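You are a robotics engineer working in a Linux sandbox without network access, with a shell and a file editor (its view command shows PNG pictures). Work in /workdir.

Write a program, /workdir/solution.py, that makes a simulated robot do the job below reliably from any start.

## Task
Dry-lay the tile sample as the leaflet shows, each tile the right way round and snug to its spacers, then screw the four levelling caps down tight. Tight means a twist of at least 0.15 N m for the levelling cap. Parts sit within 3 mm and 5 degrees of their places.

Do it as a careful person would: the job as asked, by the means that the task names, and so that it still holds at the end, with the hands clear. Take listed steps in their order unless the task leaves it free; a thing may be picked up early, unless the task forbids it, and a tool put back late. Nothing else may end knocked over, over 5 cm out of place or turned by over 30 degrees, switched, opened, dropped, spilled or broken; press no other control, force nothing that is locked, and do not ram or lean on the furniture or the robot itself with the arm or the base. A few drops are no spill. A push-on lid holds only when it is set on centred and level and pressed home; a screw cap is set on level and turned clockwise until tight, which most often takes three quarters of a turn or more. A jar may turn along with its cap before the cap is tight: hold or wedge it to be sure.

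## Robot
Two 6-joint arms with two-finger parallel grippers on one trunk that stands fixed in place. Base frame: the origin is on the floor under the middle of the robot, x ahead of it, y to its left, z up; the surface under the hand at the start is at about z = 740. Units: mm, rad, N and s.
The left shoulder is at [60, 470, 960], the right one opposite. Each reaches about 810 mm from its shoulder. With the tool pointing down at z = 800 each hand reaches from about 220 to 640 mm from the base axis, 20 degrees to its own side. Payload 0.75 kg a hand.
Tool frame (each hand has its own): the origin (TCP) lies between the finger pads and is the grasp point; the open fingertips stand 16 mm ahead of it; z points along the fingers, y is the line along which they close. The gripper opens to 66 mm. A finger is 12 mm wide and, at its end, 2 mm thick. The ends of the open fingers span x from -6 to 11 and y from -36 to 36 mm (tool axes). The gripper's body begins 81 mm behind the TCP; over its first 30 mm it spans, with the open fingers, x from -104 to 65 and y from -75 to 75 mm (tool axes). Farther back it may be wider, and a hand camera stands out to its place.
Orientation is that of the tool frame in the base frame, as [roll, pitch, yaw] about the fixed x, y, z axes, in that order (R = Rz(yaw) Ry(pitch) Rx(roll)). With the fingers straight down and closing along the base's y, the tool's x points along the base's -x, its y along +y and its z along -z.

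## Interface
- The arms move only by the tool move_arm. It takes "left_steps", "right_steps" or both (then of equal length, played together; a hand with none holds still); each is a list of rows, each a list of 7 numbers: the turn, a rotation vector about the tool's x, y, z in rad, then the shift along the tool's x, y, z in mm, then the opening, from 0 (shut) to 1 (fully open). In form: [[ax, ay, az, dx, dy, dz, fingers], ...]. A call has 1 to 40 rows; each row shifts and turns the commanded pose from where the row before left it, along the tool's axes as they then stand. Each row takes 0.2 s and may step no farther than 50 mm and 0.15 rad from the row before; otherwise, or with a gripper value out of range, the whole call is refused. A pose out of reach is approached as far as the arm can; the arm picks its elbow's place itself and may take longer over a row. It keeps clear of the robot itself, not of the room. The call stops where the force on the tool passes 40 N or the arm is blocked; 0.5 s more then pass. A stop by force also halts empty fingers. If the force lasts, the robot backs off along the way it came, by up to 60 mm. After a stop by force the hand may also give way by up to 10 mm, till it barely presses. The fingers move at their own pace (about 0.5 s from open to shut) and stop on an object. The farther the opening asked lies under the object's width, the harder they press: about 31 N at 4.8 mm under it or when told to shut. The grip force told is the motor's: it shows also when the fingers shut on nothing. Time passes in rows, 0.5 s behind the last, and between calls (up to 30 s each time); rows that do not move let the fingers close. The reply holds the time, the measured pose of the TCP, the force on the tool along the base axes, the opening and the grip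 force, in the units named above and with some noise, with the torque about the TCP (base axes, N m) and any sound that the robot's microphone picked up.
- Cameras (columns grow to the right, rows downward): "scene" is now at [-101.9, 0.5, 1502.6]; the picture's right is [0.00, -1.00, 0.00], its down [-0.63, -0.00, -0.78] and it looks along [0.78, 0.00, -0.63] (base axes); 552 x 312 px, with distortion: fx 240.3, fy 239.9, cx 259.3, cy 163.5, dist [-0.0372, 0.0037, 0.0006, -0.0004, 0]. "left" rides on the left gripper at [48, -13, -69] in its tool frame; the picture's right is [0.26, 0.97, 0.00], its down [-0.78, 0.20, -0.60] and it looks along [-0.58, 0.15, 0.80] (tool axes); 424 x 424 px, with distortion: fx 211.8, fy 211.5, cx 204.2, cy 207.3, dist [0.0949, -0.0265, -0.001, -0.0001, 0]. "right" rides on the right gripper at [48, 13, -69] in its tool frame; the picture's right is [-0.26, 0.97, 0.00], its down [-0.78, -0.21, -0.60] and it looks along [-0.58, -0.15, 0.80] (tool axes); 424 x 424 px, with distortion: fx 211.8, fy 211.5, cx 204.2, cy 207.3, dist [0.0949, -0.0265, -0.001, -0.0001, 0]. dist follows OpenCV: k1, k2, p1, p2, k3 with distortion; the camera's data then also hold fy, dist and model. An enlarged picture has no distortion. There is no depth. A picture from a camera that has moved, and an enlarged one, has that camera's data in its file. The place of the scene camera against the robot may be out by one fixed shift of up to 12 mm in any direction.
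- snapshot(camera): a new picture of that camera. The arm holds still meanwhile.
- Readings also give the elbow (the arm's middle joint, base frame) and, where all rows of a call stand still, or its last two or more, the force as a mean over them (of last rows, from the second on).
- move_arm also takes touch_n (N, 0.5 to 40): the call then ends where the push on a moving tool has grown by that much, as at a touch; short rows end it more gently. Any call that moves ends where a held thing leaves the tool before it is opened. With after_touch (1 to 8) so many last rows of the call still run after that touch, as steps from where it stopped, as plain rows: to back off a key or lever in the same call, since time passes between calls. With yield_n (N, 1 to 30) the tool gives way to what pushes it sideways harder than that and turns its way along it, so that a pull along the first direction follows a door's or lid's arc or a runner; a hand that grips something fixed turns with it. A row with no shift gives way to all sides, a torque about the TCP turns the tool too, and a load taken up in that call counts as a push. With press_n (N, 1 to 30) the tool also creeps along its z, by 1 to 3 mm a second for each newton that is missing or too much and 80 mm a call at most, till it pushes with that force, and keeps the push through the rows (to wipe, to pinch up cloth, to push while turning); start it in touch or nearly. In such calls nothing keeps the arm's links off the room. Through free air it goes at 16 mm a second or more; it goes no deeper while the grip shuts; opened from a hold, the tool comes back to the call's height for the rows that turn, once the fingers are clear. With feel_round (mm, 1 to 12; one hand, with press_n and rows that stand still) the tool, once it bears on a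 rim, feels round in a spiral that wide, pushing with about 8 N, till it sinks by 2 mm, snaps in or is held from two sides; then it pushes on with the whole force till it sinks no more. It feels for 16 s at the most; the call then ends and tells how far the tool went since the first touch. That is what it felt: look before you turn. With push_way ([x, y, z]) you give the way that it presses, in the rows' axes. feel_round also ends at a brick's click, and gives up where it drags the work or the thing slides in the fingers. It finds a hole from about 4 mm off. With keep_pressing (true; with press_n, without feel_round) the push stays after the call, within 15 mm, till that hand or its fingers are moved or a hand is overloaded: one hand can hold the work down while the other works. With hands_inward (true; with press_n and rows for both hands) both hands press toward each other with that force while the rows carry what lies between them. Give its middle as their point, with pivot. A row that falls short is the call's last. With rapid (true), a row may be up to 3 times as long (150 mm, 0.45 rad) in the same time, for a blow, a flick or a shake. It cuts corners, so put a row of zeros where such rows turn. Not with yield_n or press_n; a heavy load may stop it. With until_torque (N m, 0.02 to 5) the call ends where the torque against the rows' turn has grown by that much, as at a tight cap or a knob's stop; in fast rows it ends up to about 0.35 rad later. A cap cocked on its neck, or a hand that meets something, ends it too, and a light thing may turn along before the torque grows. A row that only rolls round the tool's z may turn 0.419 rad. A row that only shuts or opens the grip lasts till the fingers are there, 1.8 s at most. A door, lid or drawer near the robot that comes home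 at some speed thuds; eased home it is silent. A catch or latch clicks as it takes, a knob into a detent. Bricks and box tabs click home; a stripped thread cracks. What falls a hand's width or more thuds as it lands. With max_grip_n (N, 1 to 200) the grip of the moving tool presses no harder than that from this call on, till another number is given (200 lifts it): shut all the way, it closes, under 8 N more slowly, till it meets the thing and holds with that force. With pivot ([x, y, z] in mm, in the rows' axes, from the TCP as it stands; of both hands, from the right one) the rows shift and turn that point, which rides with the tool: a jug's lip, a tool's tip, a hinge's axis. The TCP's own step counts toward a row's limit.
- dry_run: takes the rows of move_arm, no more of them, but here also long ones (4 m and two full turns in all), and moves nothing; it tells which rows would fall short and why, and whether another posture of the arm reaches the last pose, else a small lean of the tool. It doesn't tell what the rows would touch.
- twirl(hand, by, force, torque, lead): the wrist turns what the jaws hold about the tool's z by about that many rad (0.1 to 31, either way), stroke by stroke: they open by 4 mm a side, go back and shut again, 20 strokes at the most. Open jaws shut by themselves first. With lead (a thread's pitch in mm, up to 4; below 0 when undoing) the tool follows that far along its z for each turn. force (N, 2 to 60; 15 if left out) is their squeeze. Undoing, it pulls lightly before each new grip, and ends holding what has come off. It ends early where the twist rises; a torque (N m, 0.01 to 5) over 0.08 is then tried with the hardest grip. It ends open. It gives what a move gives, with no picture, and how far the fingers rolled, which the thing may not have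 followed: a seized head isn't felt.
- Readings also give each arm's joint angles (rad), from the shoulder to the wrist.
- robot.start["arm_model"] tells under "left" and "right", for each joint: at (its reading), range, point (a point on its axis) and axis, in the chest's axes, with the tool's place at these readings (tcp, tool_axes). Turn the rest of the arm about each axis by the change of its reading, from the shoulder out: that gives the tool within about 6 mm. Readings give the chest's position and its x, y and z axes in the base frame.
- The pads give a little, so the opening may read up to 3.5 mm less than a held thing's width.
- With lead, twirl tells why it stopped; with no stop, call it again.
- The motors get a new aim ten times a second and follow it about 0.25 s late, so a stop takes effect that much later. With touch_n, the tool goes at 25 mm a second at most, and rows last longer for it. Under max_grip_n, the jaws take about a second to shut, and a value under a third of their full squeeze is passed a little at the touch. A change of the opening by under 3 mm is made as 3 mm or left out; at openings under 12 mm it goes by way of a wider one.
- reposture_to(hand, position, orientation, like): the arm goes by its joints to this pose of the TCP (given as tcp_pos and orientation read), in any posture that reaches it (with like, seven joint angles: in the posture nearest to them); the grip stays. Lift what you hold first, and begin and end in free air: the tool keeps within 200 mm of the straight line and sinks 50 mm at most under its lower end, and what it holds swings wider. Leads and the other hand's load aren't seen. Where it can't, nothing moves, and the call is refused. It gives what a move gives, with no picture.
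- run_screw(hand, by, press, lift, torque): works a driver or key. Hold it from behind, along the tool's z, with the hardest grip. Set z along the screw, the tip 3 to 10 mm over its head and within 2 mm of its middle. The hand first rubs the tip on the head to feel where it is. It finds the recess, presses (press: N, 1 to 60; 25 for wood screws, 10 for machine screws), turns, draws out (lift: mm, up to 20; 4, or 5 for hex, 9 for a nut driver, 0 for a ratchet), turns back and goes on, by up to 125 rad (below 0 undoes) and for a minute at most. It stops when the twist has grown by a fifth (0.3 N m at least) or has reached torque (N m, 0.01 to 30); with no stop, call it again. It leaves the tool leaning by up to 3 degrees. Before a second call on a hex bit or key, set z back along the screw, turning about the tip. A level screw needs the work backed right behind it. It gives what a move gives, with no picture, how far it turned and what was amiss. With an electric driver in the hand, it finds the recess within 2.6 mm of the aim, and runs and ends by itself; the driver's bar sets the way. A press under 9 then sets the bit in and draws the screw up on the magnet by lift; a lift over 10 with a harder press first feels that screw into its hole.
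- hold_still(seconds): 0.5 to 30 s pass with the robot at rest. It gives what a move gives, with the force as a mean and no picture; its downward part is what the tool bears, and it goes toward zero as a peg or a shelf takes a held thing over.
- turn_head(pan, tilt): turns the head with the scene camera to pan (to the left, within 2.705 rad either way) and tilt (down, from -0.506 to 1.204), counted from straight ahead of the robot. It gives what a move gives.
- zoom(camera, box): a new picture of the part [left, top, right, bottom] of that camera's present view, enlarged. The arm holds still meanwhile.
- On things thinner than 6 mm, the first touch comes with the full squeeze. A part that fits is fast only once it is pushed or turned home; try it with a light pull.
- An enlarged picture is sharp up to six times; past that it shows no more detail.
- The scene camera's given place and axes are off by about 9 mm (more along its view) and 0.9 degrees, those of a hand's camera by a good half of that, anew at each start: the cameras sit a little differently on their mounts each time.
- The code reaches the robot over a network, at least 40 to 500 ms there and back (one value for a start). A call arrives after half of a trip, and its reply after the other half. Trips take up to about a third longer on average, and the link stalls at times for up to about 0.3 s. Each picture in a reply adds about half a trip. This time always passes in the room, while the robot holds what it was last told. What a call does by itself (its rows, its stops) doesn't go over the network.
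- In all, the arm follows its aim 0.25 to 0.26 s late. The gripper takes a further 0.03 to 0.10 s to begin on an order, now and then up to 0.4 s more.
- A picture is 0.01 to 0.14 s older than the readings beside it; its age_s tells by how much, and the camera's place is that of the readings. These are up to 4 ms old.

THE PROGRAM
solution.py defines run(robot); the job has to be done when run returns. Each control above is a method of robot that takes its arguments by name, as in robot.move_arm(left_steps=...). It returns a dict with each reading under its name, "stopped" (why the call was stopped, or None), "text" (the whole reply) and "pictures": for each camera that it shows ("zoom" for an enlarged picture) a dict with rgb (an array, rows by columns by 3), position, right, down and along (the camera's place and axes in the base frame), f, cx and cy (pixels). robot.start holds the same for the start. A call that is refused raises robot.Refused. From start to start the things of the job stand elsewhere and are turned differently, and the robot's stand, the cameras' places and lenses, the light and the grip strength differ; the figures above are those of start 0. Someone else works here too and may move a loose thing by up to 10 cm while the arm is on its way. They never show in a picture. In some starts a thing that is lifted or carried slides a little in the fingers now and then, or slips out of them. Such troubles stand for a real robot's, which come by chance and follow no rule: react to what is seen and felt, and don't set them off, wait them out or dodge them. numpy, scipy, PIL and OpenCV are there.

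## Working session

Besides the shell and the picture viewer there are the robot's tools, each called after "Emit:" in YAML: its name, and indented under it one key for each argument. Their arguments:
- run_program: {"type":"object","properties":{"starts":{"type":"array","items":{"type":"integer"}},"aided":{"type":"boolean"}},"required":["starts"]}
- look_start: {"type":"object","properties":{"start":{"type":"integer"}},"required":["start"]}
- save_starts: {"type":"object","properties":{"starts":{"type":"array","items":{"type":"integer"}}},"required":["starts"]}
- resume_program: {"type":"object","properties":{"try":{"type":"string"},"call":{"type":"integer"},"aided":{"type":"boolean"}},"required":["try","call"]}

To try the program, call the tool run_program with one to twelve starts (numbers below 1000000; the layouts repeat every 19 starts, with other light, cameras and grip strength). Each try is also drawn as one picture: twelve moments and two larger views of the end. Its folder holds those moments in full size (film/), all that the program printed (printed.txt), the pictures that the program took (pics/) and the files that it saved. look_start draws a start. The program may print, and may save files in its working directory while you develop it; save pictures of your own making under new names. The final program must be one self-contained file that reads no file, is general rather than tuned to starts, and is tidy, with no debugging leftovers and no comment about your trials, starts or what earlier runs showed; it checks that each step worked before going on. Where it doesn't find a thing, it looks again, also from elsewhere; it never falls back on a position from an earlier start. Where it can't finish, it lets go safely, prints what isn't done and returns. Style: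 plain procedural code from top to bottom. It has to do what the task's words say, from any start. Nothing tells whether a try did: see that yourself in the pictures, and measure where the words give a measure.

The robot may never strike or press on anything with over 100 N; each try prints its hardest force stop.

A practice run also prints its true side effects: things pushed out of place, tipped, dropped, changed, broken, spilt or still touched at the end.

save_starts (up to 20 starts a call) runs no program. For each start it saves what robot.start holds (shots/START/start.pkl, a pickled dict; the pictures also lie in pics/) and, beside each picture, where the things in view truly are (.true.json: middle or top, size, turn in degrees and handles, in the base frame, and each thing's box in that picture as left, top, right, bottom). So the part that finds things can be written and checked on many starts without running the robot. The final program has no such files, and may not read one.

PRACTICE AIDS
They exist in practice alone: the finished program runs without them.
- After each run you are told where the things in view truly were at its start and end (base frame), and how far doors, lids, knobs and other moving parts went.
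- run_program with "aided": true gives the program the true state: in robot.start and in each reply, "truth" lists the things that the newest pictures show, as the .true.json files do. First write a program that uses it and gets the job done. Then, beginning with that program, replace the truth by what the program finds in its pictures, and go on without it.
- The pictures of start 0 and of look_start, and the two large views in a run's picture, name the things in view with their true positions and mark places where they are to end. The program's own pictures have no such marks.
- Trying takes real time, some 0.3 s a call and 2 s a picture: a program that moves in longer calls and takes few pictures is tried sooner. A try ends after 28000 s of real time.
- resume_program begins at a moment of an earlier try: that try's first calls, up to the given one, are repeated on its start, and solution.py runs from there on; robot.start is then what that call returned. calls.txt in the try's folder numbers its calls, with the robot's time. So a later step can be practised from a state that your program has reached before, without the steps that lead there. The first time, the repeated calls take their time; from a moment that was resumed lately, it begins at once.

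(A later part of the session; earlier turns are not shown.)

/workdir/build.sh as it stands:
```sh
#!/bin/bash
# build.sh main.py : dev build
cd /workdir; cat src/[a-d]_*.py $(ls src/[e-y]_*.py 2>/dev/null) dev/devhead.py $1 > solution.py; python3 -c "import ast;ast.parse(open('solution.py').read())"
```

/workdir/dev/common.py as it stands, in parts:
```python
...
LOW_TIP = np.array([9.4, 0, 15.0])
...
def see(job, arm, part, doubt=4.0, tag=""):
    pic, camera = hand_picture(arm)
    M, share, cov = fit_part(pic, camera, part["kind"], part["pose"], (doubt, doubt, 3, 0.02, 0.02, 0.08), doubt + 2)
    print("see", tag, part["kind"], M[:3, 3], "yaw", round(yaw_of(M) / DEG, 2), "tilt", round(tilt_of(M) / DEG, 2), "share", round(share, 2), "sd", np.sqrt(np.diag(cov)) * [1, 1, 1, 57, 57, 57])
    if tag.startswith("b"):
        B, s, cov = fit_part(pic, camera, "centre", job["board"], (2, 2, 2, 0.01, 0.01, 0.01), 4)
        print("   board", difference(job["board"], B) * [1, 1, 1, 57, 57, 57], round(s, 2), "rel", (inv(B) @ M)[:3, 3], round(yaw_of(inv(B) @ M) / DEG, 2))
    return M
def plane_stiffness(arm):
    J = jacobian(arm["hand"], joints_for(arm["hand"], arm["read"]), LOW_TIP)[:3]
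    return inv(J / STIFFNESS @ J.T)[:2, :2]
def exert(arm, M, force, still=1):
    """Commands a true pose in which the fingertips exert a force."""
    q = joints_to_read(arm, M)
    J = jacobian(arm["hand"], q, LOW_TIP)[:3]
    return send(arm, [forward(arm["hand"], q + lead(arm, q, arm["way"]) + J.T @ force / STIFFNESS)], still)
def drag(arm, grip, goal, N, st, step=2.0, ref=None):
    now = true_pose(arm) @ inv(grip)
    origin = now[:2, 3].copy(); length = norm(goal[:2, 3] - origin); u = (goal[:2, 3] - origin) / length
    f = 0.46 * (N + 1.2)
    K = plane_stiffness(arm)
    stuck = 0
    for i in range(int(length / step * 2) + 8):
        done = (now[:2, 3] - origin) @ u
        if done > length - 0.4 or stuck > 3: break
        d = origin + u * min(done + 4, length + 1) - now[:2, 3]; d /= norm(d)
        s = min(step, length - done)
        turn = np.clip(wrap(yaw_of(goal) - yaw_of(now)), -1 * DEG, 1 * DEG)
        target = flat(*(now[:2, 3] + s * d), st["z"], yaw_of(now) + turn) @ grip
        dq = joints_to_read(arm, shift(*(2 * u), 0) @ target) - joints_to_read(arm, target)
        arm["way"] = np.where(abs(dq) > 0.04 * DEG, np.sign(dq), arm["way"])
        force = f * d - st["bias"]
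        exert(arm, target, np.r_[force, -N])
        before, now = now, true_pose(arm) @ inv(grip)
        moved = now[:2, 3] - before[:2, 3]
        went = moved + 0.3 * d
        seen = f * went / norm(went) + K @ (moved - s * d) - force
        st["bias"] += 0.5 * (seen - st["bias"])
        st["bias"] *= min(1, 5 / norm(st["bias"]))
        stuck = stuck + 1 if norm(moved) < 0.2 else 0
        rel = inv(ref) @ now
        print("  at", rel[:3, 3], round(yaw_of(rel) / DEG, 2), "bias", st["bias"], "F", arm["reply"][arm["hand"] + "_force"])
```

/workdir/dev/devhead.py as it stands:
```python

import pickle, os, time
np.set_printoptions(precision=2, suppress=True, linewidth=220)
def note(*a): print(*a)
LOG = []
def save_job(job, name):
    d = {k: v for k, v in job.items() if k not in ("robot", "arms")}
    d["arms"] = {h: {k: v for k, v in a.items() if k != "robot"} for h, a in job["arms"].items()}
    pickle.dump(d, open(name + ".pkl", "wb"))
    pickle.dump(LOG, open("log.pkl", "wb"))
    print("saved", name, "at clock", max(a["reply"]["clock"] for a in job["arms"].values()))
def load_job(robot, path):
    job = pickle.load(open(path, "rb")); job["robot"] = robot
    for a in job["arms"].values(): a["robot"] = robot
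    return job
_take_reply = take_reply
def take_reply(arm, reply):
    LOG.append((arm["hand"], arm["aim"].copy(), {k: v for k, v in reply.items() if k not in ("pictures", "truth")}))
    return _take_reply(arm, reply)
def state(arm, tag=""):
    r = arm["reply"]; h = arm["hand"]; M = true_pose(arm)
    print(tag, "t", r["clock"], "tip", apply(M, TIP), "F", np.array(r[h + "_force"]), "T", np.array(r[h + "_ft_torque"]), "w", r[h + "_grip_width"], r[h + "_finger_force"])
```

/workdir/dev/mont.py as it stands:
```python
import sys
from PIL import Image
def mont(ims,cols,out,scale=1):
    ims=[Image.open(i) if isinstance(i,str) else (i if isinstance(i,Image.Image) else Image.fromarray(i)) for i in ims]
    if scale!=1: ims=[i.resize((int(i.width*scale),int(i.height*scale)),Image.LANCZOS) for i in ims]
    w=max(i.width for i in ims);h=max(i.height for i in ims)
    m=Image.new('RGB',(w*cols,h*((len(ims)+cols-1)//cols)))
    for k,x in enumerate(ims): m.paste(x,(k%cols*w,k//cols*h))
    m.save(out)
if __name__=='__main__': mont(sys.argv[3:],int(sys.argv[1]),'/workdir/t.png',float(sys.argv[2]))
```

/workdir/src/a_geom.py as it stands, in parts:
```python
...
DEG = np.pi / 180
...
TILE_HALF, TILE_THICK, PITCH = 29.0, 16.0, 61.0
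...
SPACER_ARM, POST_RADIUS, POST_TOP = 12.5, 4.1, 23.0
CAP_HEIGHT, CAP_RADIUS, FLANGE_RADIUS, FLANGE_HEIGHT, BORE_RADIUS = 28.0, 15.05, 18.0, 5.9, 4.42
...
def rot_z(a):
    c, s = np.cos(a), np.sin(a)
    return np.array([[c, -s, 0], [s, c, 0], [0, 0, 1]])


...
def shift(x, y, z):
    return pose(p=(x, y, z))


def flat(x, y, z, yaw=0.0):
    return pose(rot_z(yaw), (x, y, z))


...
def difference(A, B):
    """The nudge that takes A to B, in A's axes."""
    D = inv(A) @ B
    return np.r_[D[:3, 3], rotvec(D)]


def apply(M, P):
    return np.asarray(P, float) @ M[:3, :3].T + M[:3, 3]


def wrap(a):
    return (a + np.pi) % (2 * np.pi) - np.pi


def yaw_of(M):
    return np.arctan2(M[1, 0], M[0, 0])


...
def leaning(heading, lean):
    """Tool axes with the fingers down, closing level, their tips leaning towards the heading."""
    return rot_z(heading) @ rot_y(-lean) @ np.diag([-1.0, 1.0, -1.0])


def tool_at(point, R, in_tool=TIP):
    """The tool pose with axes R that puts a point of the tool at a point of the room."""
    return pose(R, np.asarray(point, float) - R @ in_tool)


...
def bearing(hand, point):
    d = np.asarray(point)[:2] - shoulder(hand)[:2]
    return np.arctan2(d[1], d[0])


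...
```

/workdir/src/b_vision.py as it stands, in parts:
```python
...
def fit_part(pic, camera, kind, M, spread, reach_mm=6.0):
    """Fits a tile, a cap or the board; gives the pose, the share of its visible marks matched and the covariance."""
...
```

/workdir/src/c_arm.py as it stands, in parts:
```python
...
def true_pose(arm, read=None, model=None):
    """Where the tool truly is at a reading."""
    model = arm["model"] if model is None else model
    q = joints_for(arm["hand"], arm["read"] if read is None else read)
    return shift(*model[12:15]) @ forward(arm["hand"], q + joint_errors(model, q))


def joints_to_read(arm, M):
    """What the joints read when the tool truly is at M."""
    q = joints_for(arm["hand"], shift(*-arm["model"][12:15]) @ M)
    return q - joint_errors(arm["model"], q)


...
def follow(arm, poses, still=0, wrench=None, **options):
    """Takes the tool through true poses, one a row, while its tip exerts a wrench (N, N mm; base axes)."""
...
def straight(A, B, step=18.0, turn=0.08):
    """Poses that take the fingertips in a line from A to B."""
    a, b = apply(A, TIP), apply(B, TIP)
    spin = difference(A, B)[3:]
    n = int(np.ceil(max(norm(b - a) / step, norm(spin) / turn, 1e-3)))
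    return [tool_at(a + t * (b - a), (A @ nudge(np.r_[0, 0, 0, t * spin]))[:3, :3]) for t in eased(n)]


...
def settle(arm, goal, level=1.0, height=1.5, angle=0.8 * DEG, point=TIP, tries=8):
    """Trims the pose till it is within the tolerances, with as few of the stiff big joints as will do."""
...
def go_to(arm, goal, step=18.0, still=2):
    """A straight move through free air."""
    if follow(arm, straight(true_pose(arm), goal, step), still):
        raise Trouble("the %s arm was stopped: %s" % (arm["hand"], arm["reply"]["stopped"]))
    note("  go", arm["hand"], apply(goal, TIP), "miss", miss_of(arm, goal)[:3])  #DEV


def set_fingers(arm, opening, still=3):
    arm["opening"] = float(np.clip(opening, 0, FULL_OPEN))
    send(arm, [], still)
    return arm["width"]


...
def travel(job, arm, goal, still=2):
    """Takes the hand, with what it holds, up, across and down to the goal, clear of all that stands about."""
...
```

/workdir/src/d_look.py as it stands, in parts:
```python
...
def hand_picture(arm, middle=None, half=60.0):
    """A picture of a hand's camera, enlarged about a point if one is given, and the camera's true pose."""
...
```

Emit:
resume_program:
  try: "010_start0"
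  call: 68
  aided: true

```text
start 0: the program ran to its end; ended at 286 s after 85 calls; force stops 0; side effects: none; picture: runs/014_start0/film.png
truly, at the start (base frame, mm): edge tile middle [435.0, 218.0, 748.0], turned 168.0 degrees; corner tile middle [401.0, 310.0, 748.0], turned 108.0 degrees; edge tile middle [408.0, -304.0, 748.0], turned 94.0 degrees; corner tile middle [421.0, -198.0, 748.0], turned 124.0 degrees; edge tile middle [672.0, 394.0, 748.0], turned -53.0 degrees; corner tile middle [533.0, 260.0, 748.0], turned -163.0 degrees; edge tile middle [546.0, -146.0, 748.0], turned 166.0 degrees; corner tile middle [488.0, -306.0, 748.0], turned 93.0 degrees; levelling cap middle [700.0, 286.0, 754.0], turned -130.0 degrees; levelling cap middle [625.0, 209.0, 754.0], turned 114.0 degrees; levelling cap middle [558.0, -285.0, 754.0], turned 114.0 degrees; levelling cap middle [657.0, -233.0, 754.0], turned -34.0 degrees
truly, at the end (base frame, mm): edge tile middle [454.0, 18.0, 760.0], turned 90.0 degrees; corner tile middle [401.0, 310.0, 748.0], turned 108.0 degrees; edge tile middle [408.0, -304.0, 748.0], turned 94.0 degrees; corner tile middle [421.0, -198.0, 748.0], turned 124.0 degrees; corner tile middle [533.0, 260.0, 748.0], turned -163.0 degrees; edge tile middle [546.0, -146.0, 748.0], turned 166.0 degrees; corner tile middle [488.0, -306.0, 748.0], turned 93.0 degrees; levelling cap middle [558.0, -285.0, 754.0], turned 114.0 degrees; levelling cap middle [657.0, -233.0, 754.0], turned -34.0 degrees; leaflet middle [823.0, -85.0, 873.0], turned -93.0 degrees
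0.41  0.65 -0.38  0.18  0.53  0.07] [ 0.14  0.58 -1.18]
  0.60 [ 0.44  0.66 -0.42  0.2   0.55  0.03] [-0.09  0.63 -1.13]
  0.72 [ 0.51  0.64 -0.34  0.26  0.38 -0.05] [-2.3   0.67 -0.29]
  0.84 [ 0.65  0.65 -0.47  0.14  0.48 -0.04] [-2.83  0.48 -0.48]
  0.72 [ 0.66  0.67 -0.54  0.13  0.54 -0.02] [ 0.52  0.16 -0.32]
  0.60 [ 0.68  0.67 -0.54  0.12  0.54  0.  ] [ 1.42 -0.21 -0.37]
  0.48 [ 0.6   0.63 -0.43  0.3   0.29 -0.29] [ 3.73 -0.07 -0.53]
  0.36 [ 0.59  0.62 -0.4   0.3   0.28 -0.3 ] [ 1.93 -0.63 -0.78]
  0.24 [ 0.6   0.63 -0.42  0.25  0.28 -0.31] [ 5.74 -0.63 -0.52]
  0.12 [ 0.43  0.62 -0.4   0.57  0.35 -0.41] [ 1.73 -0.54 -1.12]
  0.00 [ 0.28  0.57 -0.34  0.6   0.34 -0.36] [ 2.91 -0.7  -0.8 ]
joint 2
  0.20 [ 0.23  0.62 -0.27 -0.21  0.11  0.14] [ 5.42  0.11 -0.27]
  0.40 [ 0.24  0.56  0.15 -0.25 -0.07  0.17] [ 8.03  0.21 -0.34]
  0.60 [ 0.2   0.6   0.07 -0.16  0.26  0.15] [ 4.65  0.42 -0.54]
  0.80 [0.25 0.55 0.18 0.16 0.35 0.03] [ 4.08 -0.57 -0.2 ]
  1.00 [0.25 0.54 0.21 0.16 0.32 0.02] [ 6.29 -0.41  0.39]
  1.20 [0.21 0.56 0.58 0.23 0.24 0.02] [ 3.39 -0.03 -0.17]
  1.40 [0.21 0.52 0.9  0.18 0.24 0.04] [ 3.21 -0.34  0.12]
  1.20 [0.22 0.51 0.92 0.16 0.34 0.06] [-2.58 -0.38 -0.3 ]
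  1.00 [0.21 0.52 0.9  0.17 0.35 0.05] [-4.4  -0.26 -0.5 ]
  0.80 [0.22 0.58 0.35 0.17 0.85 0.05] [-8.1  -0.19 -0.33]
  0.60 [ 0.21  0.54  0.24  0.11  0.17 -0.06] [-0.38 -0.11  0.01]
  0.40 [ 0.23  0.64 -0.01 -0.04  0.66  0.16] [-4.84  0.22 -0.03]
  0.20 [ 0.22  0.63 -0.04 -0.02  0.59  0.14] [-7.61 -0.4  -0.4 ]
  0.00 [ 0.15  0.62 -0.34  0.66  0.59 -0.45] [-4.3  -0.59 -0.15]
joint 1
  0.30 [ 0.16  0.6  -0.3   0.15  0.34 -0.37] [-5.81  0.1   0.83]
  0.60 [ 0.17  0.58 -0.28 -0.    0.05 -0.22] [-1.95  0.1   2.22]
  0.90 [ 0.17  0.73 -0.29  0.03  0.09 -0.  ] [-4.14  0.25  2.47]
  1.20 [ 0.17  1.23 -0.31 -0.01  0.38  0.08] [-9.55 -0.28  1.76]
  1.50 [ 0.22  1.43 -0.28 -0.22  0.02  0.3 ] [-4.58 -0.09  2.51]
  1.80 [ 0.13  1.87 -0.35  0.08  0.47 -0.07] [-9.28 -0.14  1.83]
  2.10 [ 0.2   2.   -0.44 -0.11  0.13  0.16] [-2.    0.21  2.66]
  1.80 [ 0.21  2.   -0.39 -0.17  0.36  0.21] [-3.97 -0.16  1.42]
  1.50 [ 0.15  1.96 -0.31  0.49  0.43 -0.22] [-2.85 -0.72  0.15]
  1.20 [ 0.15  1.97 -0.37  0.49  0.48 -0.22] [-3.13  0.03 -0.82]
  0.90 [ 0.14  1.99 -0.38 -0.06  0.52 -0.16] [ 1.24  0.3  -1.67]
  0.60 [ 0.12  1.97 -0.44  0.15  0.11 -0.11] [ 4.65  0.08 -2.9 ]
  0.30 [ 0.2   1.91 -0.42 -0.06  0.56  0.21] [ 2.25 -0.37 -4.11]
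  0.00 [ 0.14  1.5  -0.46 -0.01  0.3  -0.05] [10.64  0.17 -3.82]
```

```bash
cd /workdir; d=$(ls -d runs/* | tail -1); cut -c1-150 $d/printed.txt | head -66
```

```text
  travel left [472.88   6.77 817.5 ] miss [-0.64 -0.2  -0.74] rows 12
q [47.13 42.73 71.36 -1.32 37.06 -5.59]
joint 3
  0.30 [-0.13  1.63 -0.8   0.4   0.38 -0.25] [11.67  0.71 -3.96]
  0.60 [-0.12  1.58 -0.76  0.39  0.38 -0.23] [11.62  0.61 -3.88]
  0.90 [-0.09  1.49 -0.67  0.89  0.46  0.11] [11.27  0.53 -4.15]
  1.20 [-0.04  1.46 -0.62  0.73  0.47  0.17] [ 7.33  0.7  -3.72]
  1.50 [-0.    1.41 -0.54  1.32  0.12  0.31] [10.51  0.58 -2.67]
  1.80 [-0.    1.42 -0.64  1.46  0.27  0.25] [ 7.67  0.8  -3.32]
  2.10 [-0.02  1.34 -0.59  2.23  0.83  0.17] [ 2.03 -0.15 -3.66]
  1.80 [-0.02  1.33 -0.61  2.28  0.68 -0.12] [ 5.23 -0.   -2.46]
  1.50 [ 0.01  1.29 -0.58  1.45  0.64  0.31] [ 4.55  0.51 -2.49]
  1.20 [ 0.02  1.25 -0.47  1.51  0.26 -0.08] [12.79  0.15 -2.85]
  0.90 [ 0.04  1.25 -0.49  0.73  0.22  0.27] [12.1   0.86 -2.8 ]
  0.60 [ 0.03  1.23 -0.48  0.82  0.38 -0.28] [ 6.38 -0.05 -3.17]
  0.30 [ 0.04  1.2  -0.4   0.79  0.22 -0.2 ] [12.77  0.76 -3.08]
  0.00 [ 0.04  1.12 -0.24  0.01  0.07  0.13] [ 7.37  0.77 -2.95]
joint 5
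  0.30 [ 0.05  1.1  -0.25  0.05  0.1   0.05] [ 6.82  0.81 -3.05]
  0.60 [ 0.05  1.06 -0.23 -0.    0.09  0.6 ] [ 7.69  0.48 -2.08]
  0.90 [ 0.06  1.08 -0.29 -0.01  0.13  0.62] [ 6.6   0.51 -2.35]
  1.20 [ 0.03  1.05 -0.27  0.1   0.12  0.96] [ 7.32  1.09 -2.37]
  1.50 [ 0.06  1.02 -0.23 -0.08  0.08  1.65] [ 7.22  0.77 -2.45]
  1.80 [ 0.07  1.   -0.27 -0.09  0.15  1.66] [ 6.87  0.36 -2.28]
  2.10 [ 0.06  0.93 -0.14  0.35  0.3   1.75] [ 0.47 -0.02 -2.33]
  1.80 [ 0.1   0.95 -0.26 -0.34  0.38  2.33] [ 2.05  0.51 -1.82]
  1.50 [ 0.04  0.93 -0.31  0.11  0.9   1.59] [-4.09 -0.28 -2.02]
  1.20 [ 0.08  0.95 -0.36  0.1   0.57  1.45] [ 0.67 -0.52 -1.85]
  0.90 [ 0.07  0.94 -0.38 -0.09  0.58  1.28] [ 1.87 -0.2  -1.74]
  0.60 [ 0.08  0.92 -0.42 -0.09  0.64  1.29] [ 1.92  0.29 -1.1 ]
  0.30 [ 0.08  0.89 -0.39 -0.08  0.4   0.33] [ 3.26 -0.27 -1.19]
  0.00 [ 0.09  0.83 -0.35 -0.09  0.41  0.35] [ 4.1   0.15 -1.41]
joint 4
  0.15 [ 0.09  0.84 -0.41 -0.09  0.46  0.35] [ 2.79  0.14 -1.05]
  0.30 [ 0.07  0.78 -0.25  0.05  0.15  0.24] [ 9.38  0.52 -1.09]
  0.45 [ 0.11  0.82 -0.33 -0.3   1.08  0.47] [-1.36  0.57 -1.64]
  0.60 [ 0.11  0.77 -0.22 -0.28  0.92  0.48] [-0.64  0.78 -1.04]
  0.75 [ 0.12  0.76 -0.26 -0.29  0.96  0.49] [ 1.29  0.03 -1.15]
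  0.90 [ 0.15  0.74 -0.21 -0.3   0.82  0.53] [ 8.21  0.41 -1.32]
  1.05 [ 0.15  0.8  -0.36  0.05  1.29  0.54] [ 1.76  0.23 -1.36]
  0.90 [ 0.16  0.79 -0.35  0.19  1.28  0.03] [ 3.65  0.05 -1.26]
  0.75 [ 0.15  0.79 -0.4   0.28  1.39 -0.06] [-0.57 -0.59 -1.53]
  0.60 [ 0.13  0.76 -0.45  0.15  0.89  0.02] [-0.45  0.14 -0.96]
  0.45 [ 0.13  0.74 -0.44  0.17  1.06 -0.06] [-2.99 -0.06 -1.12]
  0.30 [ 0.13  0.71 -0.39  0.17  1.04 -0.06] [-6.13  0.49 -1.15]
  0.15 [ 0.14  0.69 -0.36 -0.04  0.19  0.03] [ 4.29  0.61 -0.34]
  0.00 [ 0.14  0.68 -0.33 -0.04  0.18  0.02] [ 4.83  0.45 -0.6 ]
joint 0
  0.12 [ 0.11  0.66 -0.3  -0.02  0.17 -0.02] [ 4.01  0.66 -0.61]
  0.24 [ 0.12  0.66 -0.3  -0.12  0.17  0.17] [ 3.62  0.5  -0.86]
  0.36 [ 0.21  0.71 -0.44  0.16  0.52  0.1 ] [ 0.8   0.07 -1.48]
  0.48 [ 0.41  0.65 -0.38  0.18  0.53  0.07] [ 0.14  0.58 -1.18]
  0.60 [ 0.44  0.66 -0.42  0.2   0.55  0.03] [-0.09  0.63 -1.13]
  0.72 [ 0.51  0.64 -0.34  0.26  0.38 -0.05] [-2.3   0.67 -0.29]
  0.84 [ 0.65  0.65 -0.47  0.14  0.48 -0.04] [-2.83  0.48 -0.48]
  0.72 [ 0.66  0.67 -0.54  0.13  0.54 -0.02] [ 0.52  0.16 -0.32]
  0.60 [ 0.68  0.67 -0.54  0.12  0.54  0.  ] [ 1.42 -0.21 -0.37]
  0.48 [ 0.6   0.63 -0.43  0.3   0.29 -0.29] [ 3.73 -0.07 -0.53]
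  0.36 [ 0.59  0.62 -0.4   0.3   0.28 -0.3 ] [ 1.93 -0.63 -0.78]
  0.24 [ 0.6   0.63 -0.42  0.25  0.28 -0.31] [ 5.74 -0.63 -0.52]
  0.12 [ 0.43  0.62 -0.4   0.57  0.35 -0.41] [ 1.73 -0.54 -1.12]
  0.00 [ 0.28  0.57 -0.34  0.6   0.34 -0.36] [ 2.91 -0.7  -0.8 ]
joint 2
  0.20 [ 0.23  0.62 -0.27 -0.21  0.11  0.14] [ 5.42  0.11 -0.27]
  0.40 [ 0.24  0.56  0.15 -0.25 -0.07  0.17] [ 8.03  0.21 -0.34]
  0.60 [ 0.2   0.6   0.07 -0.16  0.26  0.15] [ 4.65  0.42 -0.54]
```

```bash
cd /workdir; python3 - <<'EOF'
s=open('/workdir/dev/common.py').read()
s=s[:s.index('def drag(')]
s+='''def drag(arm, st, goal, step=2.0, ref=None):
    grip, N = st["grip"], st["N"]
    now = true_pose(arm) @ inv(grip)
    origin = st.get("origin", now[:2, 3]).copy(); length = norm(goal[:2, 3] - origin); u = (goal[:2, 3] - origin) / length
    n = np.array([-u[1], u[0]])
    f = 0.40 * (N + 1.2)
    K = plane_stiffness(arm)
    stuck = 0; ahead = 0
    for i in range(int(length / step * 2) + 8):
        done = (now[:2, 3] - origin) @ u
        if done > length - 0.8 or stuck > 5: break
        ahead = min(max(ahead, done) + step, done + 4, length)
        xy = origin + u * ahead
        d = u + n * np.clip((xy - now[:2, 3]) @ n / 6, -0.6, 0.6); d /= norm(d)
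        st["twist"] = np.clip(st["twist"] + 0.6 * wrap(yaw_of(goal) - yaw_of(now)), -3 * DEG, 3 * DEG)
        target = flat(*xy, st["z"], yaw_of(goal) + st["twist"]) @ grip
        dq = joints_to_read(arm, shift(*(2 * u), 0) @ target) - joints_to_read(arm, target)
        arm["way"] = np.where(abs(dq) > 0.04 * DEG, np.sign(dq), arm["way"])
        exert(arm, target, np.r_[f * d + st["pull"], -N])
        before, now = now, true_pose(arm) @ inv(grip)
        st["pull"] += 0.6 * K @ (xy - now[:2, 3])
        st["pull"] *= min(1, 9 / norm(st["pull"]))
        stuck = stuck + 1 if norm(now[:2, 3] - before[:2, 3]) < 0.3 else 0
        rel = inv(ref) @ now; B = rot_z(bearing(arm["hand"], now[:3, 3])).T
        print("  at", rel[:3, 3], round(yaw_of(rel) / DEG, 2), "pull", B[:2, :2] @ st["pull"], "F", B @ arm["reply"][arm["hand"] + "_force"])
'''
open('/workdir/dev/common.py','w').write(s)
EOF
cat dev/common.py > dev/m4.py; cat >> dev/m4.py <<'EOF'
def run(robot):
    job = load_job(robot, "/workdir/runs/010_start0/down.pkl")
    arm = job["arms"]["left"]
    part = min(job["parts"], key=lambda p: norm(p["pose"][:2, 3] - (445, 8)))
    slot = job["board"] @ flat(0, 0.6, 0, np.pi) @ shift(PITCH, 0, 0)
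    lean = 30 * DEG
    R = leaning(bearing("left", slot[:3, 3]), lean)
    for outs in ((15, 7, -3), (12, 26)):
        D = tool_at(part["pose"][:3, 3], R, LOW_TIP)
        arm["opening"] = 36
        travel(job, arm, shift(0, 0, 10) @ D, still=3)
        M = see(job, arm, part, tag="over"); state(arm)
        part["pose"] = M = flat(*M[:3, 3], yaw_of(M))
        D = tool_at(M[:3, 3], R, LOW_TIP)
        N = 15.0
        follow(arm, straight(true_pose(arm), D, 3), still=1, wrench=np.zeros(6)); state(arm, "touch")
        D = true_pose(arm)
        exert(arm, D, np.array([0, 0, -N]), 1); state(arm, "press")
        st = {"pull": np.zeros(2), "z": M[2, 3], "N": N, "twist": 0}
        for out in outs:
            M = see(job, arm, part, tag="pressed"); print("   seen", (inv(slot) @ M)[:3, 3])
            M = flat(*M[:2, 3], st["z"], yaw_of(M))
            st["grip"] = inv(M) @ true_pose(arm)
            st["origin"] = (slot @ shift((inv(slot) @ M)[0, 3], 0, 0))[:2, 3]
            drag(arm, st, slot @ shift(out, 0, 0), ref=slot)
            part["pose"] = true_pose(arm) @ inv(st["grip"])
        P = true_pose(arm)
        u = -slot[:2, 0] * (outs[0] == 15)
        for k in (1, 0.5, 0): exert(arm, P, np.r_[u * (0.3 * k * N + 0.5), -k * N], 0)
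        state(arm, "eased")
        go_to(arm, shift(0, 0, 25) @ P, 6)
        set_fingers(arm, 66, 2)
        part["pose"] = slot @ shift(max(out, 0), 0, 0)
        part["pose"] = see(job, arm, part, tag="b lifted")
        hand_picture(arm, slot[:3, 3] + (29, 0, 0), 45)
    save_job(job, "drag")
EOF
./build.sh dev/m4.py
```

```text
(no output)
```

Emit:
resume_program:
  try: "010_start0"
  call: 68
  aided: true

```text
start 0: the program ran to its end; ended at 221 s after 49 calls; force stops 0; side effects: none; picture: runs/015_start0/film.png
truly, at the start (base frame, mm): edge tile middle [435.0, 218.0, 748.0], turned 168.0 degrees; corner tile middle [401.0, 310.0, 748.0], turned 108.0 degrees; edge tile middle [408.0, -304.0, 748.0], turned 94.0 degrees; corner tile middle [421.0, -198.0, 748.0], turned 124.0 degrees; edge tile middle [672.0, 394.0, 748.0], turned -53.0 degrees; corner tile middle [533.0, 260.0, 748.0], turned -163.0 degrees; edge tile middle [546.0, -146.0, 748.0], turned 166.0 degrees; corner tile middle [488.0, -306.0, 748.0], turned 93.0 degrees; levelling cap middle [700.0, 286.0, 754.0], turned -130.0 degrees; levelling cap middle [625.0, 209.0, 754.0], turned 114.0 degrees; levelling cap middle [558.0, -285.0, 754.0], turned 114.0 degrees; levelling cap middle [657.0, -233.0, 754.0], turned -34.0 degrees
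truly, at the end (base frame, mm): edge tile middle [436.0, 27.0, 760.0], turned 86.0 degrees; corner tile middle [401.0, 310.0, 748.0], turned 108.0 degrees; edge tile middle [408.0, -304.0, 748.0], turned 94.0 degrees; corner tile middle [421.0, -198.0, 748.0], turned 124.0 degrees; edge tile middle [672.0, 394.0, 748.0], turned -53.0 degrees; corner tile middle [533.0, 260.0, 748.0], turned -163.0 degrees; edge tile middle [546.0, -146.0, 748.0], turned 166.0 degrees; corner tile middle [488.0, -306.0, 748.0], turned 93.0 degrees; levelling cap middle [700.0, 286.0, 754.0], turned -130.0 degrees; levelling cap middle [558.0, -285.0, 754.0], turned 114.0 degrees; levelling cap middle [657.0, -233.0, 754.0], turned -34.0 degrees; leaflet middle [823.0, -85.0, 873.0], turned -93.0 degrees
[-14.3  -6.5  19.2]
  at [7.39 0.24 0.05] 0.07 pull [3.46 0.68] F [-9.89 -5.7  17.4 ]
see pressed edge [459.91  11.45 767.99] yaw -177.23 tilt 0.08 share 1.0 sd [0.44 0.54 0.56 0.42 0.49 0.41]
   seen [ 8.61 -0.6  -0.01]
  at [6.94 1.33 0.29] -2.06 pull [2.89 0.78] F [-12.91  -7.05  18.6 ]
  at [ 5.64  0.83 -0.12] -0.62 pull [2.96 0.91] F [-10.87  -7.1   18.5 ]
  at [3.81 0.8  0.34] -0.35 pull [3.13 1.06] F [-12.85  -7.34  18.8 ]
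  at [3.14 1.09 0.33] -0.42 pull [3.82 1.34] F [-14.32  -7.64  20.1 ]
  at [-0.52  1.47  0.29] -0.26 pull [3.19 1.44] F [-13.52  -8.45  18.2 ]
  at [-0.82  1.49  0.27] 0.01 pull [3.41 1.7 ] F [-9.79 -8.16 19.  ]
  at [-1.52  1.79  0.28] 0.0 pull [3.18 1.93] F [-11.8   -9.05  19.6 ]
  at [-2.03  1.87  0.27] -0.04 pull [2.65 2.12] F [ -7.55 -10.28  19.1 ]
  at [-2.76  1.65  0.27] -0.01 pull [1.87 2.24] F [-3.86 -9.43 17.1 ]
eased t 196.2 tip [475.73   5.83 771.63] F [-5.8  5.4  2.2] T [ 0.07  0.06 -0.02] w 36.0 0.0
  go left [474.09   5.01 796.37] miss [ 0.04 -0.64 -0.45]
see b lifted edge [470.81   8.4  767.16] yaw -171.33 tilt 1.08 share 0.31 sd [0.88 1.55 2.33 0.99 0.88 0.63]
   board [-0.32  0.85 -0.23  0.05 -0.01  0.11] 0.9 rel [-58.4   -2.56  -0.59] -171.24
  travel left [473.68   5.16 779.66] miss [ 2.65 -0.83  1.02] rows 7
see over edge [471.97   7.59 766.45] yaw -171.16 tilt 1.61 share 0.38 sd [0.87 1.81 2.09 0.84 0.8  0.61]
 t 203.8 tip [471.03   5.99 778.65] F [ 1.4 -0.5  3.1] T [0.07 0.05 0.03] w 36.0 0.1
touch t 206.1 tip [473.45   2.82 771.16] F [-8.2 10.2  4.3] T [-0.02  0.02 -0.04] w 36.0 0.0
press t 207.4 tip [473.85   3.52 771.3 ] F [ 2.  -1.1 17.5] T [-0.23 -0.25 -0.17] w 36.0 0.0
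see pressed edge [473.1    6.79 765.54] yaw -170.84 tilt 0.42 share 0.38 sd [0.99 1.99 2.06 0.84 0.83 0.7 ]
   seen [-4.59  4.02 -2.46]
  at [ 9.16 -2.28 -1.74] -4.02 pull [7.33 0.94] F [11.61  2.34 15.8 ]
  at [21.98  5.63 -2.06] -1.38 pull [8.73 2.18] F [ 7.6   6.17 10.7 ]
see pressed edge [447.8    3.74 764.4 ] yaw -179.1 tilt 0.77 share 0.37 sd [1.01 2.03 2.05 0.89 0.85 0.81]
   seen [20.7   7.15 -3.6 ]
  at [29.34  3.06 -1.36] -1.85 pull [8.63 2.54] F [7.59 0.11 9.1 ]
eased t 215.6 tip [435.07   9.16 770.9 ] F [-0.9  0.2 -2.3] T [ 0.03  0.03 -0.03] w 36.0 0.0
  go left [437.98   6.07 795.95] miss [ 2.83 -1.01  2.53]
see b lifted edge [441.46  11.18 768.21] yaw 179.31 tilt 0.09 share 0.07 sd [3.65 1.94 2.77 1.14 1.13 1.94]
   board [-0.25  0.75 -0.12  0.08 -0.06  0.1 ] 0.46 rel [-87.81   0.27   0.42] 179.41
saved drag at clock 219.4
```

```bash
cd /workdir; d=$(ls -d runs/* | tail -1); cut -c1-120 $d/printed.txt | head -36;  python3 dev/mont.py 4 0.8 $(ls $d/pics/*.png | tail -11)
```

```text
  travel left [445.96   5.75 779.87] miss [-1.56 -0.7  -0.41] rows 14
see over edge [442.89   9.73 768.04] yaw 179.91 tilt 0.05 share 1.0 sd [0.35 0.44 0.54 0.42 0.35 0.35]
 t 164.0 tip [447.53   6.45 780.27] F [1.  0.9 3.3] T [ 0.11  0.07 -0.04] w 36.0 0.0
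touch t 166.4 tip [445.42   5.79 772.59] F [ 1.8 -1.4  3.4] T [ 0.09  0.04 -0.01] w 36.0 0.1
press t 167.6 tip [443.81   7.41 771.2 ] F [ 9.1 -9.3 16.2] T [-0.17 -0.18  0.06] w 35.8 0.0
see pressed edge [442.52  10.91 768.37] yaw 179.81 tilt 0.07 share 1.0 sd [0.52 0.58 0.62 0.4  0.53 0.43]
   seen [26.    0.    0.37]
  at [25.54  0.65 -0.18] -0.61 pull [0.4  0.18] F [-0.26 -6.56 18.4 ]
  at [25.14  0.62 -0.2 ] -0.62 pull [1.6  0.52] F [-8.34 -5.94 18.6 ]
  at [18.85 -1.86 -0.2 ] 0.3 pull [1.51 0.18] F [-2.58 -6.73 17.  ]
  at [14.32 -0.47 -0.02] 0.43 pull [ 0.52 -0.08] F [-3.87 -3.27 16.6 ]
see pressed edge [453.6   10.95 768.21] yaw -178.98 tilt 0.09 share 1.0 sd [0.5  0.57 0.61 0.4  0.49 0.43]
   seen [14.93 -0.08  0.21]
  at [14.16  0.61  0.03] -0.41 pull [0.82 0.07] F [-7.89 -6.28 17.7 ]
  at [13.86  0.59  0.13] -0.73 pull [1.98 0.37] F [-6.57 -7.8  19.3 ]
  at [12.03  0.58 -0.02] -0.19 pull [2.76 0.6 ] F [-12.05  -5.85  19.5 ]
  at [ 7.99 -0.35  0.05] 0.23 pull [2.93 0.56] F [-11.81  -6.68  18.2 ]
  at [ 7.85 -0.05 -0.08] 0.21 pull [3.39 0.63] F [-14.3  -6.5  19.2]
  at [7.39 0.24 0.05] 0.07 pull [3.46 0.68] F [-9.89 -5.7  17.4 ]
see pressed edge [459.91  11.45 767.99] yaw -177.23 tilt 0.08 share 1.0 sd [0.44 0.54 0.56 0.42 0.49 0.41]
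   seen [ 8.61 -0.6  -0.01]
  at [6.94 1.33 0.29] -2.06 pull [2.89 0.78] F [-12.91  -7.05  18.6 ]
  at [ 5.64  0.83 -0.12] -0.62 pull [2.96 0.91] F [-10.87  -7.1   18.5 ]
  at [3.81 0.8  0.34] -0.35 pull [3.13 1.06] F [-12.85  -7.34  18.8 ]
  at [3.14 1.09 0.33] -0.42 pull [3.82 1.34] F [-14.32  -7.64  20.1 ]
  at [-0.52  1.47  0.29] -0.26 pull [3.19 1.44] F [-13.52  -8.45  18.2 ]
  at [-0.82  1.49  0.27] 0.01 pull [3.41 1.7 ] F [-9.79 -8.16 19.  ]
  at [-1.52  1.79  0.28] 0.0 pull [3.18 1.93] F [-11.8   -9.05  19.6 ]
  at [-2.03  1.87  0.27] -0.04 pull [2.65 2.12] F [ -7.55 -10.28  19.1 ]
  at [-2.76  1.65  0.27] -0.01 pull [1.87 2.24] F [-3.86 -9.43 17.1 ]
eased t 196.2 tip [475.73   5.83 771.63] F [-5.8  5.4  2.2] T [ 0.07  0.06 -0.02] w 36.0 0.0
  go left [474.09   5.01 796.37] miss [ 0.04 -0.64 -0.45]
see b lifted edge [470.81   8.4  767.16] yaw -171.33 tilt 1.08 share 0.31 sd [0.88 1.55 2.33 0.99 0.88 0.63]
   board [-0.32  0.85 -0.23  0.05 -0.01  0.11] 0.9 rel [-58.4   -2.56  -0.59] -171.24
  travel left [473.68   5.16 779.66] miss [ 2.65 -0.83  1.02] rows 7
see over edge [471.97   7.59 766.45] yaw -171.16 tilt 1.61 share 0.38 sd [0.87 1.81 2.09 0.84 0.8  0.61]
```

View /workdir/t.png

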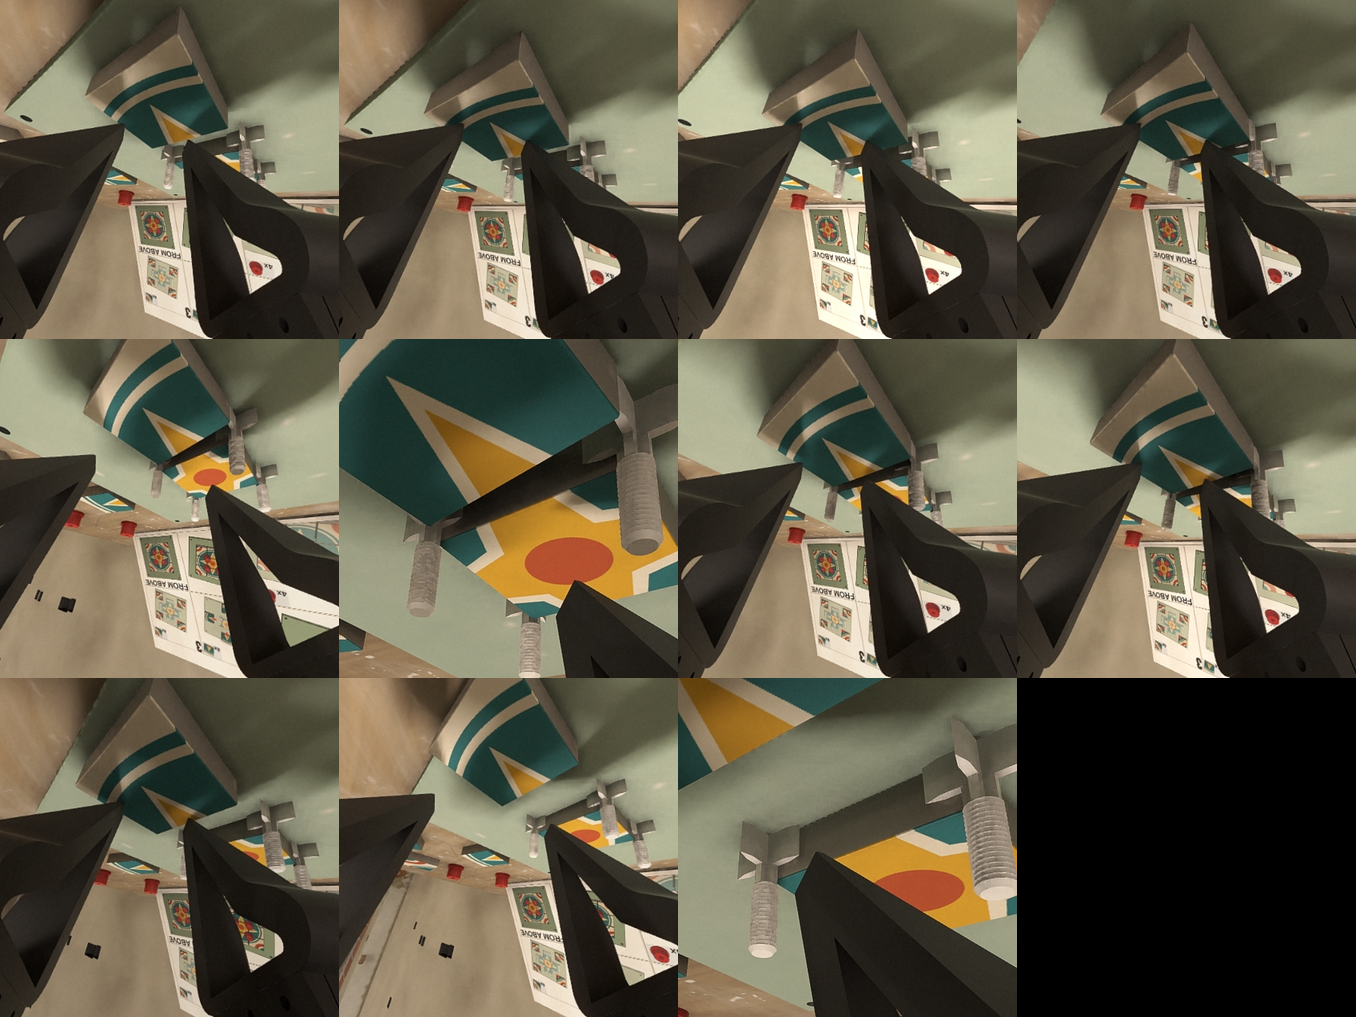

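```bash
cd /workdir; d=$(ls -d runs/* | tail -1); ls $d/pics | grep zoom.png; python3 - <<'EOF'
from PIL import Image
import glob
z=sorted(glob.glob('/workdir/runs/015_start0/pics/*zoom.png'))[-2:]
a=Image.open(z[0]).crop((290,20,424,200)).resize((536,720),Image.BICUBIC)
b=Image.open(z[1]).crop((290,30,424,210)).resize((536,720),Image.BICUBIC)
c=Image.open(z[1]).crop((50,150,184,330)).resize((536,720),Image.BICUBIC)
m=Image.new('RGB',(1608,720)); m.paste(a,(0,0)); m.paste(b,(536,0)); m.paste(c,(1072,0)); m.rotate(180).save('/workdir/t.png')
EOF
```

```text
134_zoom.png
151_zoom.png
```

View /workdir/t.png

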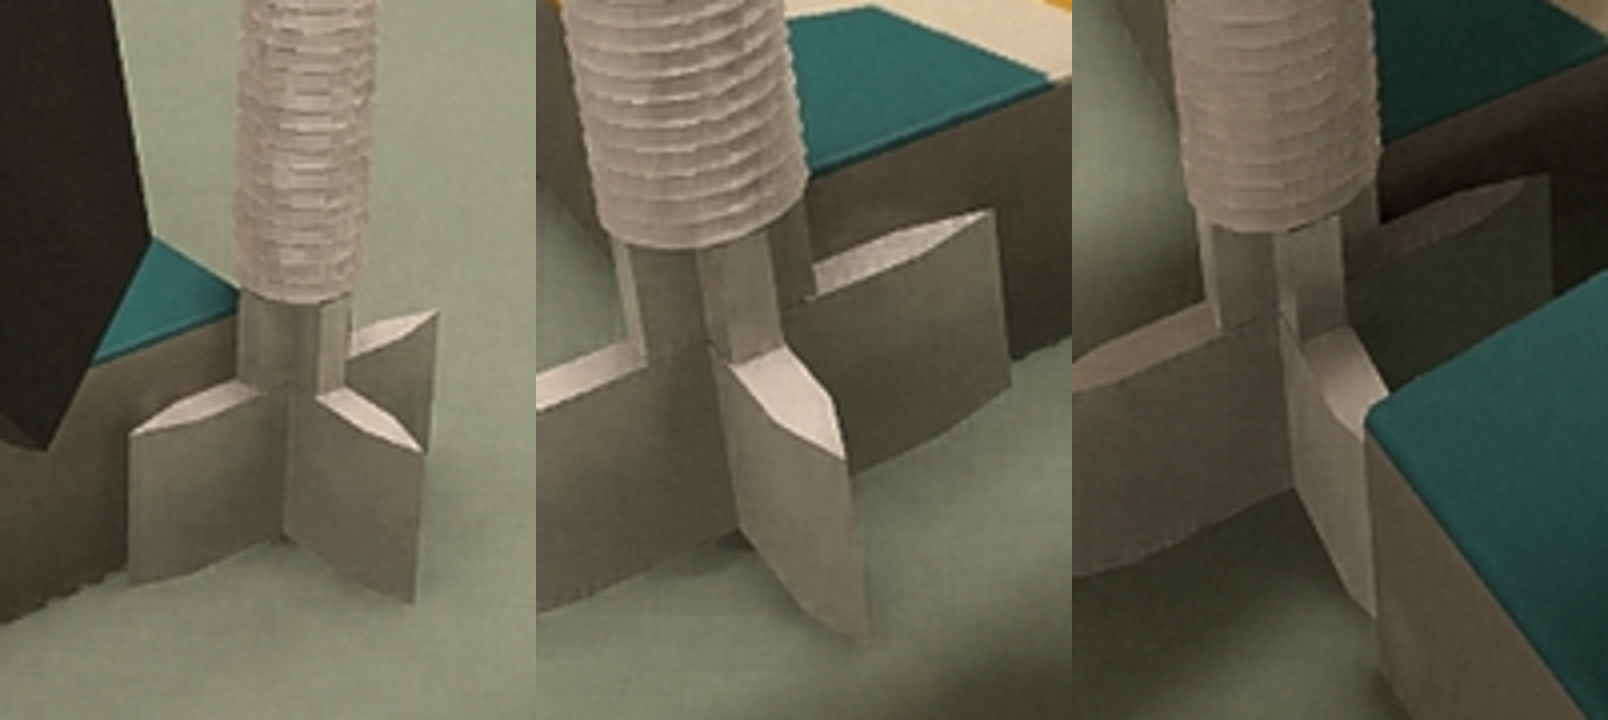

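```bash
cd /workdir; cat >> dev/common.py <<'EOF'
CAP_GRIP = np.array([4.4, 0, 8.5])
def cap_grip(top, heading, lean):
    G = tool_at(top, leaning(heading, lean), CAP_GRIP)
    G[2, 3] += top[2] - CAP_HEIGHT + 9.5 - apply(G, [(9.4, 0, 15), (-0.6, 0, 15)])[:, 2].min()
    return G
def see_cap(arm, M, doubt=3.0, tag="", tilt=0.01):
    pic, camera = hand_picture(arm, M[:3, 3] - (0, 0, 14), 45)
    M, share, cov = fit_part(pic, camera, "cap", M, (doubt, doubt, doubt, tilt, tilt, 0), doubt + 1)
    print("cap", tag, M[:3, 3], "axis", M[:2, 2] / DEG, "share", round(share, 2), "sd", np.sqrt(np.diag(cov)) * [1, 1, 1, 57, 57, 57])
    for t in arm["reply"].get("truth", []) or []:
        pass
    return M
EOF
cat dev/common.py > dev/m7.py; cat >> dev/m7.py <<'EOF'
def run(robot):
    job = load_job(robot, "/workdir/runs/010_start0/down.pkl")
    arm = job["arms"]["left"]
    part = min(job["parts"], key=lambda p: norm(p["pose"][:2, 3] - (613, 199)))
    lean = 22 * DEG
    h = bearing("left", part["pose"][:3, 3])
    G = cap_grip(part["pose"][:3, 3], h, lean)
    arm["opening"] = 54
    travel(job, arm, shift(0, 0, 40) @ G, still=3)
    M = see_cap(arm, part["pose"], 4)
    G = cap_grip(M[:3, 3], h, lean)
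    go_to(arm, G, 5); settle(arm, G)
    M = see_cap(arm, M, 2, "down")
    set_fingers(arm, 0, 4); state(arm, "shut")
    M = see_cap(arm, M, 2, "shut")
    part["in_tool"] = inv(true_pose(arm)) @ M
    go_to(arm, shift(0, 0, 50) @ G, 10); state(arm, "lifted")
    M = see_cap(arm, true_pose(arm) @ part["in_tool"], 2, "lifted", 0.03)
    print("slip", difference(true_pose(arm) @ part["in_tool"], M) * [1, 1, 1, 57, 57, 57], "in tool", (inv(true_pose(arm)) @ M)[:3, 3])
    part["in_tool"] = inv(true_pose(arm)) @ M
    arm["held"] = part
    post = apply(job["board"], (-PITCH / 2, PITCH / 2, POST_TOP))
    h2 = bearing("left", post)
    def over(dz, post):
        return flat(post[0], post[1], post[2] + CAP_HEIGHT + dz, yaw_of(M) + h2 + 30 * DEG - h) @ inv(part["in_tool"])
    travel(job, arm, over(8, post), still=3)
    pic, camera = hand_picture(arm)
    B, s, cov = fit_part(pic, camera, "centre", job["board"], (2, 2, 2, 0.01, 0.01, 0.01), 4)
    print("   board", difference(job["board"], B) * [1, 1, 1, 57, 57, 57], round(s, 2), np.sqrt(np.diag(cov)) * [1, 1, 1, 57, 57, 57])
    post = apply(B, (-PITCH / 2, PITCH / 2, POST_TOP))
    mouth = apply(part["in_tool"], (0, 0, -CAP_HEIGHT))
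    settle(arm, over(4, post), 0.6, 2.0, 1.2 * DEG, mouth)
    hand_picture(arm, post, 40)
    save_job(job, "over")
    for dz in (2, 0, -2, -4, -7, -10, -14):
        follow(arm, [over(dz, post)], 2, wrench=np.zeros(6))
        print(dz, apply(true_pose(arm), mouth) - post, arm["reply"]["left_mean force"], arm["reply"]["text"].count("sound"))
    hand_picture(arm, post, 40)
    save_job(job, "on")
EOF
./build.sh dev/m7.py
```

```text
(no output)
```

Emit:
resume_program:
  try: "010_start0"
  call: 68
  aided: true

```text
start 0: the program ran to its end; ended at 192 s after 21 calls; force stops 0; side effects: ts cap1 is still touched; picture: runs/016_start0/film.png
truly, at the start (base frame, mm): edge tile middle [435.0, 218.0, 748.0], turned 168.0 degrees; corner tile middle [401.0, 310.0, 748.0], turned 108.0 degrees; edge tile middle [408.0, -304.0, 748.0], turned 94.0 degrees; corner tile middle [421.0, -198.0, 748.0], turned 124.0 degrees; edge tile middle [672.0, 394.0, 748.0], turned -53.0 degrees; corner tile middle [533.0, 260.0, 748.0], turned -163.0 degrees; edge tile middle [546.0, -146.0, 748.0], turned 166.0 degrees; corner tile middle [488.0, -306.0, 748.0], turned 93.0 degrees; levelling cap middle [700.0, 286.0, 754.0], turned -130.0 degrees; levelling cap middle [625.0, 209.0, 754.0], turned 114.0 degrees; levelling cap middle [558.0, -285.0, 754.0], turned 114.0 degrees; levelling cap middle [657.0, -233.0, 754.0], turned -34.0 degrees
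truly, at the end (base frame, mm): edge tile middle [454.0, 18.0, 760.0], turned 90.0 degrees; corner tile middle [401.0, 310.0, 748.0], turned 108.0 degrees; edge tile middle [408.0, -304.0, 748.0], turned 94.0 degrees; corner tile middle [421.0, -198.0, 748.0], turned 124.0 degrees; edge tile middle [672.0, 394.0, 748.0], turned -53.0 degrees; corner tile middle [533.0, 260.0, 748.0], turned -163.0 degrees; edge tile middle [546.0, -146.0, 748.0], turned 166.0 degrees; corner tile middle [488.0, -306.0, 748.0], turned 93.0 degrees; levelling cap middle [700.0, 286.0, 754.0], turned -130.0 degrees; levelling cap middle [510.0, 50.0, 794.0], turned 124.0 degrees; levelling cap middle [558.0, -285.0, 754.0], turned 114.0 degrees; levelling cap middle [657.0, -233.0, 754.0], turned -34.0 degrees; leaflet middle [823.0, -85.0, 873.0], turned -93.0 degrees
  travel left [615.29 197.93 791.37] miss [0.25 0.39 0.37] rows 16
cap  [614.98 199.63 767.98] axis [ 0.46 -0.19] share 0.59 sd [0.13 0.06 0.15 0.17 0.22 0.  ]
  go left [617.16 198.56 751.36] miss [ 0.38  1.06 -0.43]
  settled 1 [ 0.07  0.85 -0.22] [0.13 0.1  0.  ]
cap down [614.79 199.79 768.08] axis [ 0.49 -0.24] share 0.66 sd [0.08 0.05 0.07 0.17 0.16 0.  ]
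shut t 171.9 tip [617.39 198.84 751.69] F [-6.2  3.3  2.1] T [0.01 0.1  0.01] w 28.4 30.9
cap shut [614.13 199.92 768.22] axis [ 0.73 -0.43] share 0.63 sd [0.1  0.07 0.08 0.2  0.21 0.  ]
  go left [617.16 198.56 801.36] miss [1.27 1.18 1.88]
lifted t 174.6 tip [615.89 197.38 799.48] F [-0.2 -1.3 -5.5] T [-0.05 -0.11  0.06] w 28.4 31.7
cap lifted [612.86 198.55 816.36] axis [ 1.36 -0.06] share 0.63 sd [0.11 0.07 0.08 0.2  0.24 0.  ]
slip [ 0.07 -0.03  0.34  0.03  0.08  0.  ] in tool [ 1.2  -0.41 -1.89]
  travel left [502.73  40.15 810.2 ] miss [ 0.68  1.47 -0.71] rows 11
   board [-0.24  0.26  0.11 -0.04 -0.04 -0.02] 0.39 [0.38 0.21 0.4  0.24 0.16 0.21]
  settled 1 [-0.44 -0.13 -0.59] [-0.3   0.45 -0.17]
saved over at clock 180.8
2 [-0.92 -0.25  2.56] [-3.14, 2.2, 2.46] 0
0 [-0.87  0.02 -0.57] [-4.44, 4.13, 2.11] 0
-2 [-0.07 -0.75 -0.73] [0.12, -0.77, 2.6] 0
-4 [ 0.19 -0.67 -1.21] [1.47, -2.52, 4.55] 0
-7 [ 0.72 -0.78 -1.89] [2.27, -4.18, 8.89] 0
-10 [ 0.18 -0.2  -7.93] [-0.38, -0.13, 2.69] 0
-14 [  0.85   0.47 -10.69] [1.26, -0.77, 2.99] 0
saved on at clock 191.4
```

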